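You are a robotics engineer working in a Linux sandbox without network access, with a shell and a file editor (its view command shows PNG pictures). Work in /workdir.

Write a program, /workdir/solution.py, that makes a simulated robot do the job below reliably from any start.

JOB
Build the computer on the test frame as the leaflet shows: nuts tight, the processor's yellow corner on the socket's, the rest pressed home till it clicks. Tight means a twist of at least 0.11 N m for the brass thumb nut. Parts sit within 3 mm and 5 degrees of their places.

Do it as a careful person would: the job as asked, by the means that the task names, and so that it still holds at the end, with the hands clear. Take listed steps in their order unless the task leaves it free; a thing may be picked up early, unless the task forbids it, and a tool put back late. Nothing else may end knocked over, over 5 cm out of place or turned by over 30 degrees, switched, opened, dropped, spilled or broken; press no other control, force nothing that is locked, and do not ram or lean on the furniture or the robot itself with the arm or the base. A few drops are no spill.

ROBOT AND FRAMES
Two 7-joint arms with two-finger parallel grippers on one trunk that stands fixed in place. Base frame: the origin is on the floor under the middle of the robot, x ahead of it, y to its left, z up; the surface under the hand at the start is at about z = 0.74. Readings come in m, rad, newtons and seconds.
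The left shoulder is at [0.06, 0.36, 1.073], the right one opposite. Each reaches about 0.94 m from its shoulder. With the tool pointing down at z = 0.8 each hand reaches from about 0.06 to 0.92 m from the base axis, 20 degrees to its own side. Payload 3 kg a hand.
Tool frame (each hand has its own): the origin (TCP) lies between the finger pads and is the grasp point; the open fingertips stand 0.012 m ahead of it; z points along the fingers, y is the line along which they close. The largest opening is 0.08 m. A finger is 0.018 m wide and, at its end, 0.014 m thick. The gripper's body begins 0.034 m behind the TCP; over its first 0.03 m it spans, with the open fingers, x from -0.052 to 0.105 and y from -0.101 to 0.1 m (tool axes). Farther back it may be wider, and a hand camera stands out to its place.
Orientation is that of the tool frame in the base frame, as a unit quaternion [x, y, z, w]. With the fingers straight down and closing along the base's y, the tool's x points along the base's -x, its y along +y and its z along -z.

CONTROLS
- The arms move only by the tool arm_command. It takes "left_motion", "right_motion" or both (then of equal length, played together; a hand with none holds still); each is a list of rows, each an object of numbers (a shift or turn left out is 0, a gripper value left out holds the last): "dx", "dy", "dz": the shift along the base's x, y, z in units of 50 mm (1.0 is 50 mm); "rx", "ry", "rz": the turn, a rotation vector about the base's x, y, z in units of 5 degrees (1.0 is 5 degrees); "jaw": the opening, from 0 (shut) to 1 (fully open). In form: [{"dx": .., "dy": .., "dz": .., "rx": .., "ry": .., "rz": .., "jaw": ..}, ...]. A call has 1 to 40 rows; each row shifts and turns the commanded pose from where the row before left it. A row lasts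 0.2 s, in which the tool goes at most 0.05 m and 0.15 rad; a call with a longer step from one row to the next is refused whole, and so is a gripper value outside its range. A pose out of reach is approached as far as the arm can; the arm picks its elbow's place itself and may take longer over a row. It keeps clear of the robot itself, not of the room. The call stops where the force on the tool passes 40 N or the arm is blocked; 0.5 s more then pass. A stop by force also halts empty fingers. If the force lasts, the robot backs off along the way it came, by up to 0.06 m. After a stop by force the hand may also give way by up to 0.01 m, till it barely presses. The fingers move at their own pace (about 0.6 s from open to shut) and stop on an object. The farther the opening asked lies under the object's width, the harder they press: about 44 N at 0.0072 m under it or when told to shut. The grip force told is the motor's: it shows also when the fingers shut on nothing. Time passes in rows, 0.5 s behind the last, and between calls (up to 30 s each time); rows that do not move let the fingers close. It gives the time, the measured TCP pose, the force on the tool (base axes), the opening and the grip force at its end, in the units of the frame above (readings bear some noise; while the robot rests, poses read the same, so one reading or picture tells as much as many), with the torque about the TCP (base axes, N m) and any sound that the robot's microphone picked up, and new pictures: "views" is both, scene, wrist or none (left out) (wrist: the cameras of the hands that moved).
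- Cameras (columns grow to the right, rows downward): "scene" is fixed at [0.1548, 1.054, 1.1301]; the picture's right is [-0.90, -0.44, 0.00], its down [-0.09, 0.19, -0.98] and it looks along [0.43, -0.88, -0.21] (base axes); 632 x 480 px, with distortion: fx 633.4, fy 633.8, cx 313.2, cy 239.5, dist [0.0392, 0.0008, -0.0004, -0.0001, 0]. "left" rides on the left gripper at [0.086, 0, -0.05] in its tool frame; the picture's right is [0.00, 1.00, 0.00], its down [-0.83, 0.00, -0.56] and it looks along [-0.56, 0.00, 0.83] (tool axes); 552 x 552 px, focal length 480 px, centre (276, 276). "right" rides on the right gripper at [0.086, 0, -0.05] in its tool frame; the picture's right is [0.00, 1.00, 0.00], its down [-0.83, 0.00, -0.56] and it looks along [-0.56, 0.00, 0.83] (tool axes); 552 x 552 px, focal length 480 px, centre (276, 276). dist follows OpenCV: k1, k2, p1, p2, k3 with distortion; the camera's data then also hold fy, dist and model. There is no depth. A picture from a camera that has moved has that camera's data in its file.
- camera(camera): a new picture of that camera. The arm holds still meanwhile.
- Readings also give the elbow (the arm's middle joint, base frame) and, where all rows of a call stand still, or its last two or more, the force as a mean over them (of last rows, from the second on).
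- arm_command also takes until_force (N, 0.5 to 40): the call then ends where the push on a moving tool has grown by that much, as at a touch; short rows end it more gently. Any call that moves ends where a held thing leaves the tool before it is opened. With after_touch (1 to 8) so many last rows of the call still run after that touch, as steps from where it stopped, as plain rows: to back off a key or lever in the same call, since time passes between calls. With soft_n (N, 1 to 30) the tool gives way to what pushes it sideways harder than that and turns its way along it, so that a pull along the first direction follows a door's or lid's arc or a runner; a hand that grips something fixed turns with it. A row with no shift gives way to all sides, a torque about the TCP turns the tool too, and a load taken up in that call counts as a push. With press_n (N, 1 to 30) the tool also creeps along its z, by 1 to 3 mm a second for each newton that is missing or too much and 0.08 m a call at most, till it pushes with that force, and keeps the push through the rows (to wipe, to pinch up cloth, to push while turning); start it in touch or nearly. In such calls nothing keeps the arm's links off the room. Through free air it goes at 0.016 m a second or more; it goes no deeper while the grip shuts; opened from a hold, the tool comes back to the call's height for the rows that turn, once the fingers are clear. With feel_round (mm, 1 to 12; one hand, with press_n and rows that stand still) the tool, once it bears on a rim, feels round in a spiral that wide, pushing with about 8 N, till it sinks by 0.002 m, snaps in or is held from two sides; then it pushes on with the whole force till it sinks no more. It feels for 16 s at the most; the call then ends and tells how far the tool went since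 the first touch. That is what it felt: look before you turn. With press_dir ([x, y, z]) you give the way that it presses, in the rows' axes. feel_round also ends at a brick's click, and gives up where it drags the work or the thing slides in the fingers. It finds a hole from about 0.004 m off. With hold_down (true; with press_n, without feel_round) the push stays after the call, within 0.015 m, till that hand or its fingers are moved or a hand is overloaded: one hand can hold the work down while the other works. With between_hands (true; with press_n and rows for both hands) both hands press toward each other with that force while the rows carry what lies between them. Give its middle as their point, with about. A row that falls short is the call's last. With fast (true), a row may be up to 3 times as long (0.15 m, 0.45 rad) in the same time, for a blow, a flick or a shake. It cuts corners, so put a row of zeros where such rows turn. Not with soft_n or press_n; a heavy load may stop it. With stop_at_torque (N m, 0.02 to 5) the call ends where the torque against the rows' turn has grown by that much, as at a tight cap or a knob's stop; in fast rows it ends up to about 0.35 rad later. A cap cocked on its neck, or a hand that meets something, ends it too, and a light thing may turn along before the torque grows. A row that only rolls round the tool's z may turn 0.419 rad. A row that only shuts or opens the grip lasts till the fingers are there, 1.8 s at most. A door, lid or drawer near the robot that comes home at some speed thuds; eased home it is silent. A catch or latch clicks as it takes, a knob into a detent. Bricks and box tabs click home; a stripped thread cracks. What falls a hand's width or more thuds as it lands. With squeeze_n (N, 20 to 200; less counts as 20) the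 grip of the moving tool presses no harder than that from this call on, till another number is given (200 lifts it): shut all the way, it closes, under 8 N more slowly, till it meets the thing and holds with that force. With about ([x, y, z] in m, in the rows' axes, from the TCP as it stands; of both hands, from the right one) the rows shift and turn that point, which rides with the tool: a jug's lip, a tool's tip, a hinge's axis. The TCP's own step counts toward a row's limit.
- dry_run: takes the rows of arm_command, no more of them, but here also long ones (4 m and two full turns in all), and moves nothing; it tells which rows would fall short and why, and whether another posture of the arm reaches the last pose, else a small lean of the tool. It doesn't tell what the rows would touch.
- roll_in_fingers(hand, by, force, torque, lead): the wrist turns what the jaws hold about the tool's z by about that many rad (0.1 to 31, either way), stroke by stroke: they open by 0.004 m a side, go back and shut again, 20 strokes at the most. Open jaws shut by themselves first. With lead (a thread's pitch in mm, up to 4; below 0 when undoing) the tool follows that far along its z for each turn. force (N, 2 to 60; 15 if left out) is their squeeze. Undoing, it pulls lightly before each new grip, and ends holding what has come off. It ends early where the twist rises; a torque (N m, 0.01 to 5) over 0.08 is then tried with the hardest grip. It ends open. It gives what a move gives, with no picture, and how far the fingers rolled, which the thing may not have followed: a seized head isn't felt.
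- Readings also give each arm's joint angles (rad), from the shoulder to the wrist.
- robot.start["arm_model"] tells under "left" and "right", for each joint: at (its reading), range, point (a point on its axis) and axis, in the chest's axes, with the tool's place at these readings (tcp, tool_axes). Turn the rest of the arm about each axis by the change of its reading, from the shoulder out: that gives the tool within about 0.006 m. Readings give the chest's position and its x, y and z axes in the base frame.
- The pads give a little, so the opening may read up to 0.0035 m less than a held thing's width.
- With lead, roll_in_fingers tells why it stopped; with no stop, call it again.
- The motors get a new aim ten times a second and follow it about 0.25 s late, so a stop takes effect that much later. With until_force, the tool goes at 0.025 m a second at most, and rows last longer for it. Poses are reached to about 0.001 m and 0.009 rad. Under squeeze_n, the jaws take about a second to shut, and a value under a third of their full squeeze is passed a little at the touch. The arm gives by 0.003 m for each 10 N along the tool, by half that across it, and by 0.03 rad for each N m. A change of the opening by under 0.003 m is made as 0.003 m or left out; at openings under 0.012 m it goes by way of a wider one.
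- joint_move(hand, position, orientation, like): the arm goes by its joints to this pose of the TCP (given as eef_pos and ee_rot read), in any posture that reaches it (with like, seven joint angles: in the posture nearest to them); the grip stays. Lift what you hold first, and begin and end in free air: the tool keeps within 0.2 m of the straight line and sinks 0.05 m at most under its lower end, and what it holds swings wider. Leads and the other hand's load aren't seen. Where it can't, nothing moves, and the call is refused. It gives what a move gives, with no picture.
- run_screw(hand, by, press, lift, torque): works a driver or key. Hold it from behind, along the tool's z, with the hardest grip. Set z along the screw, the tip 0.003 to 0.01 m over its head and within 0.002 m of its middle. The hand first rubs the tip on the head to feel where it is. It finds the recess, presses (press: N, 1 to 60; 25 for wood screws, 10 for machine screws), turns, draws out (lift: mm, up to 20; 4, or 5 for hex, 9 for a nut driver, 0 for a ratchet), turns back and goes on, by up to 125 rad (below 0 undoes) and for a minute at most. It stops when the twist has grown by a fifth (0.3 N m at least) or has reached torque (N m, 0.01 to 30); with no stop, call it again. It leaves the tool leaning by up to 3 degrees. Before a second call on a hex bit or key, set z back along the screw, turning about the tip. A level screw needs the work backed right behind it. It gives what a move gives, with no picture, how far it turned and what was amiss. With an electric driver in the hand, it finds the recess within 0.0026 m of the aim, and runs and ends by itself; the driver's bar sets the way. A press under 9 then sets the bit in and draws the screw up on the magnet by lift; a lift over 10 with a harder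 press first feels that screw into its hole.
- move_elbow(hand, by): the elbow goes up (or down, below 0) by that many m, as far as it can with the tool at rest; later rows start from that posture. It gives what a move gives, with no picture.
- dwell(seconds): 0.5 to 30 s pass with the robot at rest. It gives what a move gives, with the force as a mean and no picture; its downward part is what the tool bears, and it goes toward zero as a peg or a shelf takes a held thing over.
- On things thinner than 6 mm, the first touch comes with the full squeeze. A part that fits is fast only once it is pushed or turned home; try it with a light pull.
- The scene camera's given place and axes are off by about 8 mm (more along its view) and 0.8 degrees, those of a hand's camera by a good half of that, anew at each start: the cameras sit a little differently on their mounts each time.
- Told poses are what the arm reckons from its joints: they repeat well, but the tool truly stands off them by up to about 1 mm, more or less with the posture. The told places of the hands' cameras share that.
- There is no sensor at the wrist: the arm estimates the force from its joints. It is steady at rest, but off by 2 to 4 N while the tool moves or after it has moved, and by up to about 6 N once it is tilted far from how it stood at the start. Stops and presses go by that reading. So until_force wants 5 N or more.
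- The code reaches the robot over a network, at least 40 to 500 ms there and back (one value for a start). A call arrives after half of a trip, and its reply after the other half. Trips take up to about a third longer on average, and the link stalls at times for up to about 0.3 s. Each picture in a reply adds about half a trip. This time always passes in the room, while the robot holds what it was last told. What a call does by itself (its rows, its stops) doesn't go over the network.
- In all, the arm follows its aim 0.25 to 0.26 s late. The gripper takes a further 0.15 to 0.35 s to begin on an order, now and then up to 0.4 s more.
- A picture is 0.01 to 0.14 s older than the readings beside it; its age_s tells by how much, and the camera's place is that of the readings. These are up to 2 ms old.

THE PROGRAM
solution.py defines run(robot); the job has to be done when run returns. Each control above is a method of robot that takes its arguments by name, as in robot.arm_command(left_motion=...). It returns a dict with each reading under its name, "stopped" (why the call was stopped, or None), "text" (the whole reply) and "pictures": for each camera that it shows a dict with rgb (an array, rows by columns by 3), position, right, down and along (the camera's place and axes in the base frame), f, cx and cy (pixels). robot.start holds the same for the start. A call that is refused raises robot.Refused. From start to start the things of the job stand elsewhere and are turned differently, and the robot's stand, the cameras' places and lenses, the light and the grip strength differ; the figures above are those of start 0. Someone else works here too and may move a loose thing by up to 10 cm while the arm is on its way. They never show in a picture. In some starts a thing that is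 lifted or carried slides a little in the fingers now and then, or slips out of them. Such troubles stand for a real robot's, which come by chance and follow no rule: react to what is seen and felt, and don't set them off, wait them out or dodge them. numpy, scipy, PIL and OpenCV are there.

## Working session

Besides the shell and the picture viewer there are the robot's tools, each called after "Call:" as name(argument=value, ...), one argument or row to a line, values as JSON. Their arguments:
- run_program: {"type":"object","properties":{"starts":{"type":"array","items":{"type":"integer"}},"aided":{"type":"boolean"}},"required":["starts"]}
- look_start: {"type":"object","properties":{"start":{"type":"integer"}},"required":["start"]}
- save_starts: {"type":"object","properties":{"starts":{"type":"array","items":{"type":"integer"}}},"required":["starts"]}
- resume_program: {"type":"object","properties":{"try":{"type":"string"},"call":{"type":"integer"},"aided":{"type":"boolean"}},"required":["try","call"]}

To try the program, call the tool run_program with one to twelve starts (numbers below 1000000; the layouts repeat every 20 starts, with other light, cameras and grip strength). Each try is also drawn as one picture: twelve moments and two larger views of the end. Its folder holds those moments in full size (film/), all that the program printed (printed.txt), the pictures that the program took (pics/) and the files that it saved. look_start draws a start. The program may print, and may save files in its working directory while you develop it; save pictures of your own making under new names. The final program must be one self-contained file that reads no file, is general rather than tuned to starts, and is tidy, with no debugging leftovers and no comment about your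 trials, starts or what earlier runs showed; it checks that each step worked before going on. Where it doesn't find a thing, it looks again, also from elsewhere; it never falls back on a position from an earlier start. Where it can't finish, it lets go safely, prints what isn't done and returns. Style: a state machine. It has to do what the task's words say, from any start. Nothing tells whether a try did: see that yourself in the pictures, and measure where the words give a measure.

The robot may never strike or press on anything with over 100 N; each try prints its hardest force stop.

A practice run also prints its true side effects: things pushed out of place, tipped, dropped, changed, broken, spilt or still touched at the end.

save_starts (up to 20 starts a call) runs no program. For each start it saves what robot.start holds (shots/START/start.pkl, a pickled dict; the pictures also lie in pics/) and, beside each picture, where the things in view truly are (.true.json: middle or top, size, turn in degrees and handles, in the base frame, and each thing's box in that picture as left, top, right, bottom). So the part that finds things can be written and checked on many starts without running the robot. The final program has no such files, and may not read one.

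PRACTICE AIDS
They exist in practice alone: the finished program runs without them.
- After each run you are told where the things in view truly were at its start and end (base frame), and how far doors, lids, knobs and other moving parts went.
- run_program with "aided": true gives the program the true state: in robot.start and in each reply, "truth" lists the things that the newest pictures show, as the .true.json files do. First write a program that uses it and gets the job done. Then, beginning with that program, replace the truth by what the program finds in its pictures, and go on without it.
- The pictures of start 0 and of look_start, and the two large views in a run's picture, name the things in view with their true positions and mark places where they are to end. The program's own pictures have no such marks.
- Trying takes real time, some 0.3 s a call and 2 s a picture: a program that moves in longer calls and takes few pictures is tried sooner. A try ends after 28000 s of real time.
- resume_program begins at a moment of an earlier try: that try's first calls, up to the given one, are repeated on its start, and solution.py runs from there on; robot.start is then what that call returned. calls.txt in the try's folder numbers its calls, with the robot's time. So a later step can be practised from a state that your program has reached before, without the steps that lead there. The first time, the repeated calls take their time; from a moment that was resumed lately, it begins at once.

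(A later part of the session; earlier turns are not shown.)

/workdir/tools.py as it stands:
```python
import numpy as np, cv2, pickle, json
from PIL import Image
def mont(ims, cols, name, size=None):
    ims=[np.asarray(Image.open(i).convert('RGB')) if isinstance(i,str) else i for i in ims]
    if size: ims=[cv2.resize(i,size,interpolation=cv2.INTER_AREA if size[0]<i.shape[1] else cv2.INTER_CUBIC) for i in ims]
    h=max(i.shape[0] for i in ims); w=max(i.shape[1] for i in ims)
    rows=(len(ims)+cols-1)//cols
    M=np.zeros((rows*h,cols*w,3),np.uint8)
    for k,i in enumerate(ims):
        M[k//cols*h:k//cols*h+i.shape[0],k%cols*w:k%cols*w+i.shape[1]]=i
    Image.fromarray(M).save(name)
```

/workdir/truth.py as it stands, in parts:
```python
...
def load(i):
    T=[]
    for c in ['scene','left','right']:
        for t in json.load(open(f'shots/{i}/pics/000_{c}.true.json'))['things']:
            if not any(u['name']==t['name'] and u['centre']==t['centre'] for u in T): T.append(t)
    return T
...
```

```bash
cd /workdir; grep -v "stop None" runs/004_start10/printed.txt | grep stop | sed 's/.*stop/stop/' | cut -c1-400 | head -5;  python3 -c "
from tools import *
S=pickle.load(open('runs/004_start10/shots.pkl','rb'))
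def crop(s,r=140): return s['rgb'][276-r:276+r,276-r:276+r]
mont([crop(S[i]) for i in [0,2,4, 9,10,11,13,14,16, 18,20,22, 27,29,31,32]],4,'tmp/a.png',(440,440))
mont([crop(S[i],200) for i in [36,38,40, 45,47,49, 54,56,57,58,59,61]],4,'tmp/b.png',(440,440))
"
```

```text
(no output)
```

View /workdir/tmp/a.png

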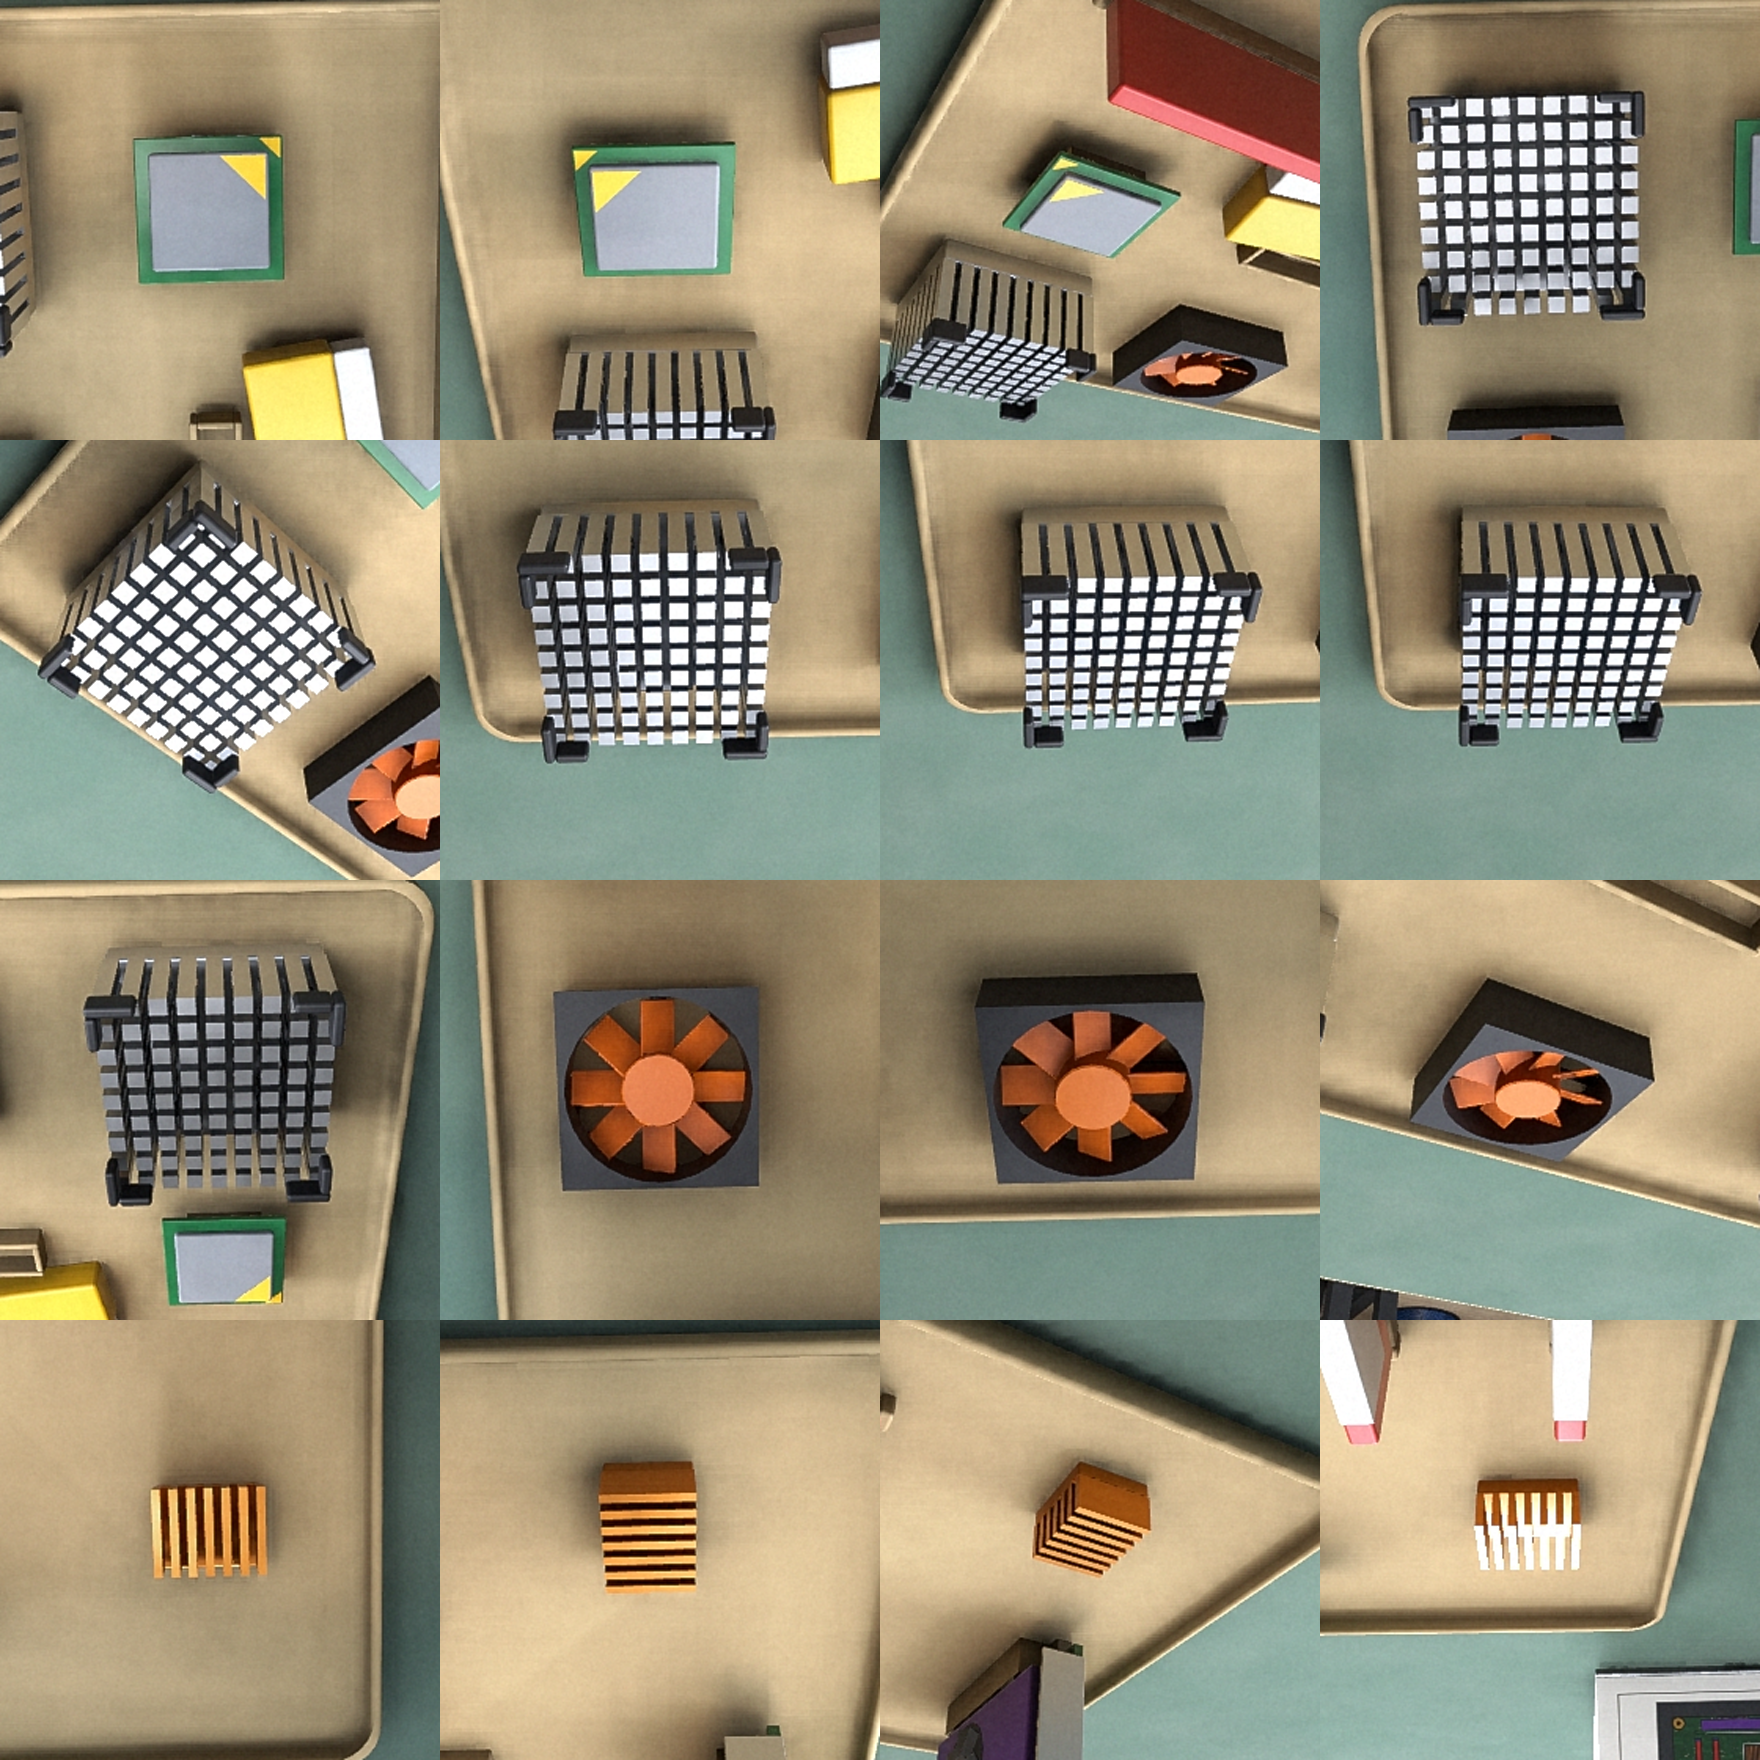

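View /workdir/tmp/b.png

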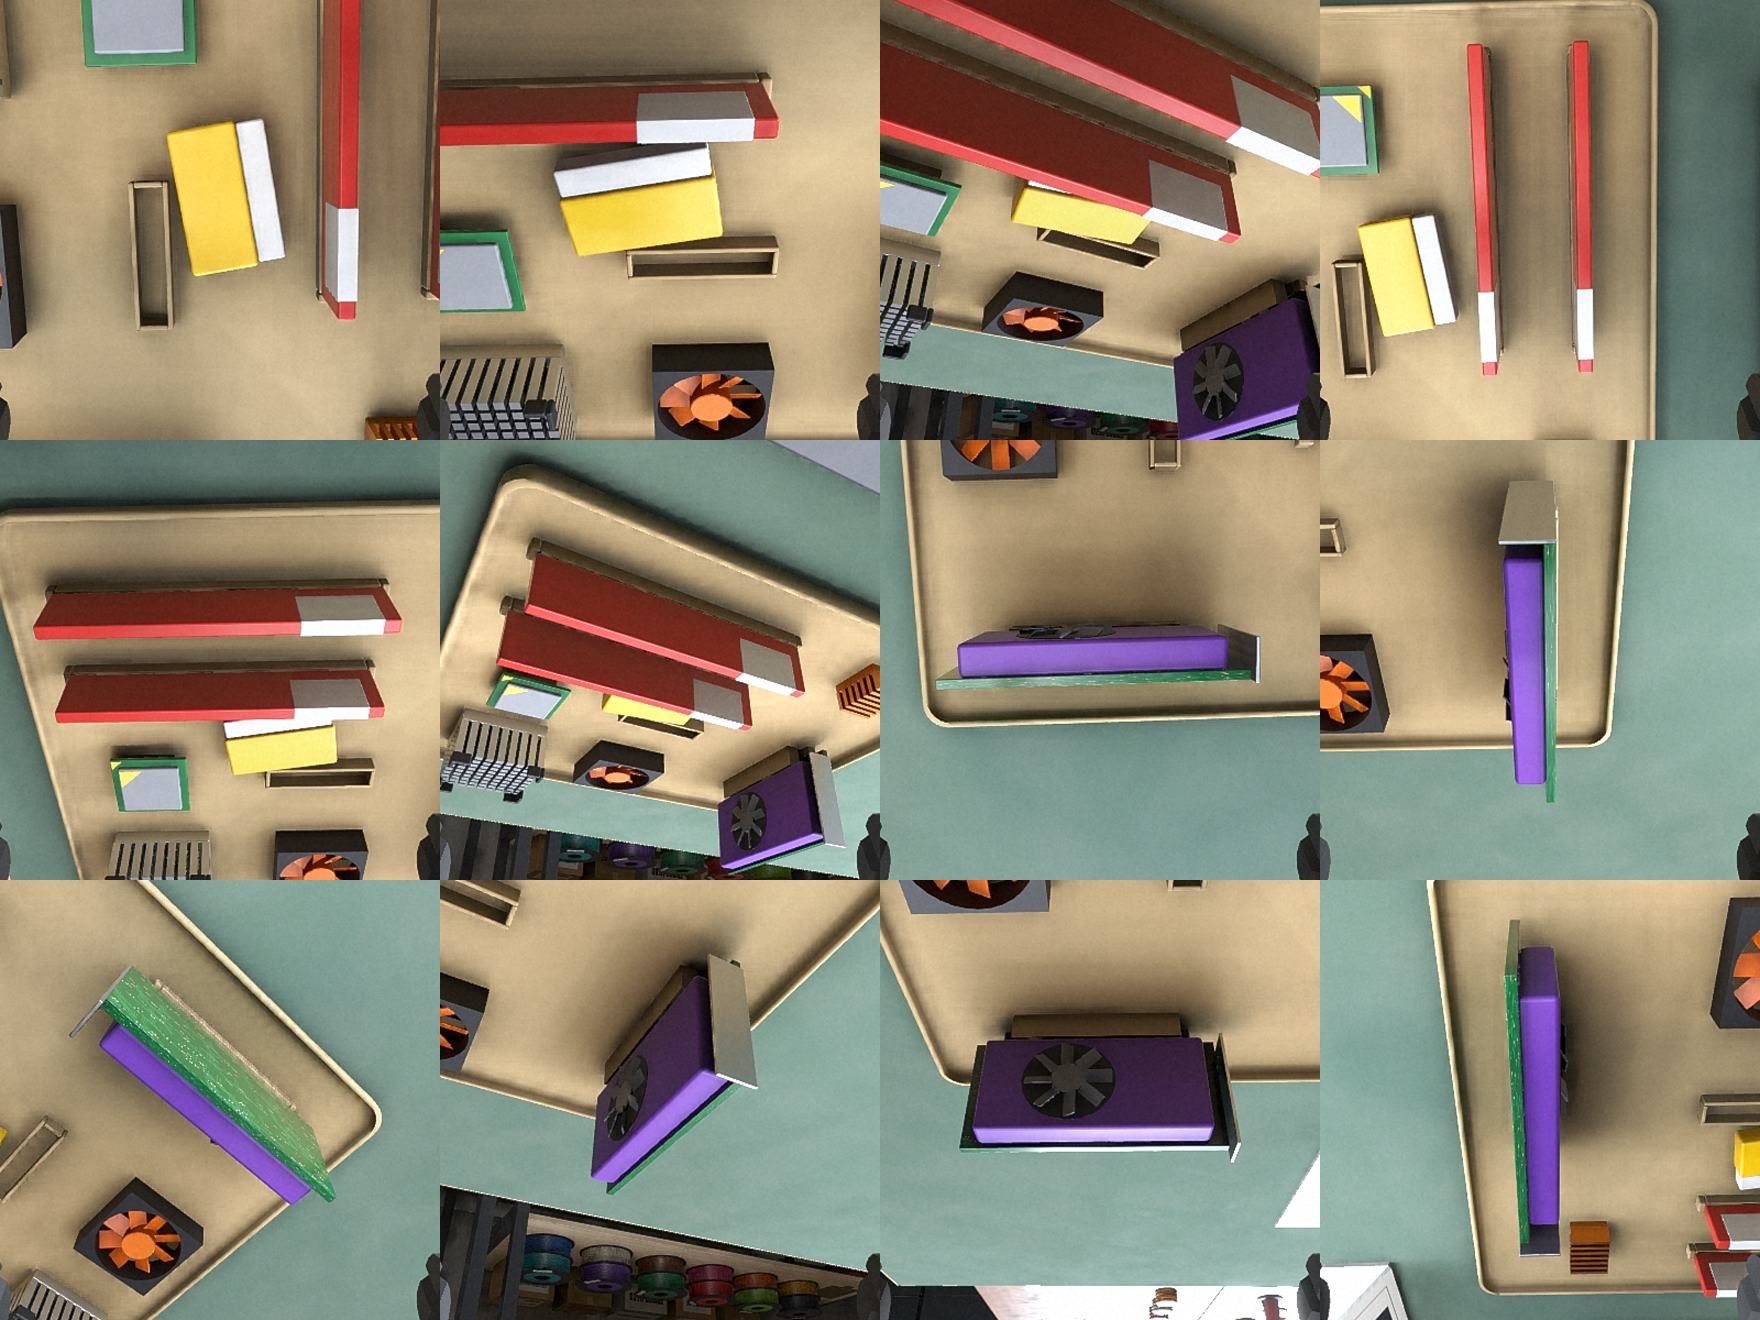

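```bash
cd /workdir; grep -E "^t=(75.0|75.8)" runs/004_start10/printed.txt | cut -c150-900; grep -c "short" runs/004_start10/printed.txt; grep "stop" runs/004_start10/printed.txt | sed 's/.*stop None//' | grep -v '^ \["right joints' | cut -c1-300| sort | uniq -c | head
```

```text
8 gf 0.0 stop None ['right hand out of reach, approached as far as the arm can: row 2 (row 2: joint 4 at its end (1 is at the shoulder); short by 0.01 m and 0.122 rad)', "right joints allow a turn about the tool's z of: [1.222, -4.363]"]
stop None ['right hand out of reach, approached as far as the arm can: row 1 (row 1: joint 4 at its end (1 is at the shoulder); short by 0.004 m and 0.07 rad)', "right joints allow a turn about the tool's z of: [1.396, -4.189]"]
7
      1  ['right hand out of reach, approached as far as the arm can: row 1 (row 1: joint 4 at its end (1 is at the shoulder); short by 0.003 m and 0.07 rad)', "right joints allow a turn about the tool's z of: [1.396, -4.189]"]
      1  ['right hand out of reach, approached as far as the arm can: row 1 (row 1: joint 4 at its end (1 is at the shoulder); short by 0.004 m and 0.07 rad)', "right joints allow a turn about the tool's z of: [1.396, -4.189]"]
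      1  ['right hand out of reach, approached as far as the arm can: row 1 (row 1: joint 4 at its end (1 is at the shoulder); short by 0.006 m and 0.105 rad)', "right joints allow a turn about the tool's z of: [1.222, -4.363]"]
      1  ['right hand out of reach, approached as far as the arm can: row 2 (row 2: joint 4 at its end (1 is at the shoulder); short by 0.01 m and 0.122 rad)', "right joints allow a turn about the tool's z of: [1.222, -4.363]"]
      1  ['right hand out of reach, approached as far as the arm can: row 3 (row 3: joint 4 at its end (1 is at the shoulder); short by 0.003 m and 0.122 rad)', "right joints allow a turn about the tool's z of: [1.571, -4.014]"]
      1  ['right hand out of reach, approached as far as the arm can: row 6 (row 6: joint 4 at its end (1 is at the shoulder); short by 0.007 m and 0.052 rad)', "right joints allow a turn about the tool's z of: [1.571, -4.014]"]
      1  ['right hand out of reach, approached as far as the arm can: row 8 (row 8: joint 4 at its end (1 is at the shoulder); short by 0.006 m and 0.105 rad)', "right joints allow a turn about the tool's z of: [1.222, -4.363]"]
```

```bash
cd /workdir; cat > ba0.py <<'E'
from tools import *
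from scipy.spatial.transform import Rotation as Rot
from scipy.optimize import least_squares
S=pickle.load(open('runs/003_start10/shots.pkl','rb'))[:13]
def cam(s,m):
    R=np.array([s['right'],s['down'],s['along']]).T; R=Rot.from_matrix(R).as_matrix()
    return s['position']+R@m[:3], R@Rot.from_rotvec(m[3:6]).as_matrix()
def proj(s,m,P):
    c,R=cam(s,m); q=(P-c)@R; return q[...,:2]/q[...,2:]*480+275.5
def W(b,P): return Rot.from_euler('z',b[3]).apply(P)+b[:3]
b=np.array([0.409,0.281,0.7545,np.radians(-81)])
H=np.array([[1,1,0],[1,-1,0],[-1,-1,0],[-1,1,0]])*0.077
m=np.zeros(6)
for it in range(3):
  obs=[]
  for i,s in enumerate(S):
    g=s['rgb'].astype(np.float32)[...,1]; 
    for k,u in enumerate(proj(s,m,W(b,H))):
        r=16 if it==0 else 4
        if u.min()<12 or u.max()>540 or (u[1]>410 and abs(u[0]-276)>150): continue
        dog=cv2.GaussianBlur(g,(0,0),5)-cv2.GaussianBlur(g,(0,0),2.5)
        x,y=u.round().astype(int); x0,y0=max(x-r,0),max(y-r,0); w=dog[y0:y+r+1,x0:x+r+1]; j=np.unravel_index(w.argmax(),w.shape); y,x=j[0]+y0,j[1]+x0
        if min(x,y)<10 or max(x,y)>541: continue
        p=g[y-9:y+10,x-9:x+10]; yy,xx=np.mgrid[-9:10,-9:10]; rr=np.hypot(xx,yy)
        bg=np.median(p[(rr>7.5)&(rr<9.5)]); lo=p[rr<2].mean(); wt=np.clip((bg-p)/(bg-lo)*2-0.5,0,1)*(rr<8)
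        obs.append((i,k,x+(wt*xx).sum()/wt.sum(),y+(wt*yy).sum()/wt.sum()))
  def f(v,free=False):
    Hh=H.copy()
    if free: Hh[:,:2]+=v[10:18].reshape(4,2)
    P=W(v[6:10],Hh); r=np.concatenate([proj(S[i],v[:6],P[k])-[x,y] for i,k,x,y in obs])
    return np.r_[r,v[10:]*100] if free else r
  r=least_squares(f,np.r_[m,b],loss='soft_l1',x_scale=0.001); m,b=r.x[:6],r.x[6:]
  print(len(obs),np.median(abs(r.fun)),m*1e3,b)
r=least_squares(f,np.r_[m,b,np.zeros(8)],args=(True,),loss='soft_l1',f_scale=0.5,x_scale=0.001); print(np.median(abs(r.fun)),r.x[:6]*1e3,r.x[6:10],(H[:,:2]+r.x[10:].reshape(4,2))*1e3)
for i in range(13): print(i,np.round([r.fun[2*j:2*j+2] for j,o in enumerate(obs) if o[0]==i],1).tolist())
pickle.dump(r.x,open('tmp/ba0.pkl','wb'))
E
python3 ba0.py
```

```text
49 0.49414030629420314 [ 4.47775403  2.13087619 -0.51394354  0.33206689 -3.21794194 -6.40184668] [ 0.41020339  0.28168021  0.75423281 -1.40205768]
50 0.4927211783692176 [  3.90041216   2.47719778  -0.71679008   1.40405125  -0.70739217
 -10.74723494] [ 0.41022607  0.28169389  0.75442074 -1.39721221]
50 0.49272116549293266 [  3.9004123    2.47719779  -0.71679009   1.40405123  -0.70739276
 -10.7472337 ] [ 0.41022607  0.28169389  0.75442074 -1.39721222]
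0.44605282630853527 [  3.86384093   2.63115418  -1.24084054   1.99872778  -0.46004502
 -11.02035618] [ 0.41024617  0.28170114  0.7544259  -1.39681319] [[ 77.04962204  77.07030663]
 [ 77.25316342 -77.12316759]
 [-77.20018257 -77.1591941 ]
 [-77.10247519  77.21211018]]
0 [[0.8, 0.3], [0.0, -0.2], [0.2, 0.0], [0.5, -0.8]]
1 [[1.0, -0.9], [0.0, -0.2]]
2 [[0.3, 0.5], [0.9, 1.0], [-0.2, 1.3], [0.2, 0.6]]
3 [[-0.7, 0.3], [-0.3, -0.1], [0.2, 0.2], [-0.5, 0.5]]
4 [[-0.6, 0.4], [-0.9, -0.1], [-0.5, -0.7], [0.2, 0.0]]
5 [[-0.5, 0.3], [-0.2, 1.5], [-0.7, 0.8], [-0.5, 1.1]]
6 [[0.1, 0.7], [-0.1, -0.1], [0.3, -0.8], [1.0, -0.5]]
7 [[0.4, -0.4], [0.2, 0.2], [-0.3, -0.5], [-0.1, -0.9]]
8 [[0.3, 1.1], [-0.0, 2.3], [-0.9, 1.5], [0.1, 0.5]]
9 [[-0.1, 0.7], [-1.0, -0.1], [0.1, 0.1], [0.2, 0.6]]
10 [[-1.2, -0.3], [-1.7, -0.8], [-1.3, -0.7], [-0.9, -0.5]]
11 [[1.2, -0.3], [0.9, -0.5], [0.5, -0.8], [1.2, -1.0]]
12 [[0.1, -0.8], [0.7, -0.5], [0.4, -0.1], [0.1, -0.2]]
```

```bash
cd /workdir; cat > ortho.py <<'E'
from tools import *
from scipy.spatial.transform import Rotation as Rot
def cam(s,m):
    R=np.array([s['right'],s['down'],s['along']]).T; R=Rot.from_matrix(R).as_matrix()
    return s['position']+R@m[:3], R@Rot.from_rotvec(m[3:6]).as_matrix()
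def proj(s,m,P):
    c,R=cam(s,m); q=(P-c)@R; return q[...,:2]/q[...,2:]*480+275.5
def ortho(s,m,b,z,xr,yr,res):
    xs=np.arange(xr[0],xr[1],res); ys=np.arange(yr[1],yr[0],-res)
    X,Y=np.meshgrid(xs,ys); P=np.stack([X,Y,0*X+z],-1)*1e-3
    P=P@Rot.from_euler('z',b[3]).as_matrix().T+b[:3]
    u=proj(s,m,P).astype(np.float32)
    return cv2.remap(s['rgb'],u[...,0],u[...,1],cv2.INTER_CUBIC)
def grid(im,xr,yr,res,step=10):
    im=np.ascontiguousarray(im)
    for x in range(int(np.ceil(xr[0]/step))*step,int(xr[1])+1,step):
        for y in range(int(np.ceil(yr[0]/step))*step,int(yr[1])+1,step):
            cv2.drawMarker(im,(int(round((x-xr[0])/res)),int(round((yr[1]-y)/res))),(255,0,255),cv2.MARKER_CROSS,5)
        cv2.putText(im,str(x),(int((x-xr[0])/res)-10,12),0,0.4,(255,255,0))
    for y in range(int(np.ceil(yr[0]/step))*step,int(yr[1])+1,step): cv2.putText(im,str(y),(0,int((yr[1]-y)/res)+4),0,0.4,(255,255,0))
    return im
E
python3 -c "
from ortho import *
S=pickle.load(open('runs/003_start10/shots.pkl','rb'))[:13]
x=pickle.load(open('tmp/ba0.pkl','rb')); m,b=x[:6],x[6:10]
xr=yr=(-90,90); res=0.2
ims=[grid(np.median([ortho(s,m,b,z,xr,yr,res) for s in S],0).astype(np.uint8),xr,yr,res) for z in (4,8)]
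mont(ims,2,'tmp/a.png')
# height sweep: photo-consistency for a few regions
for n,xr,yr in [('ram',(30,60),(10,40)),('pci',(-50,-30),(-72,-55)),('pwr',(64,84),(20,30)),('io',(-90,-55),(30,50)),('chip',(-40,-5),(-50,-20)),('cpu',(-40,-20),(-2,20)),('brk',(5,20),(40,52)),('cap',(-40,0),(58,70))]:
    out=[]
    for z in np.arange(0,36,0.5):
        a=np.array([cv2.GaussianBlur(np.log(ortho(s,m,b,z,xr,yr,0.3).astype(np.float32)+20),(0,0),1) for s in S])
        g=np.stack([np.gradient(a,axis=1),np.gradient(a,axis=2)],-1)
        out.append(((g.mean(0))**2).sum()/(g**2).sum()*len(S))
    out=np.array(out); print(n,[(z/2,round(out[z],2)) for z in range(len(out)) if out[z]==out[max(z-2,0):z+3].max() and out[z]>0.2])
"
```

```text
ram [(6.5, np.float32(0.63))]
pci [(6.5, np.float32(0.49))]
pwr [(9.5, np.float32(0.61))]
io [(31.5, np.float32(0.39))]
chip [(4.5, np.float32(0.42))]
cpu [(4.0, np.float32(0.54))]
brk [(1.0, np.float32(0.3)), (7.5, np.float32(0.25)), (14.0, np.float32(0.52))]
cap [(7.5, np.float32(0.46))]
```

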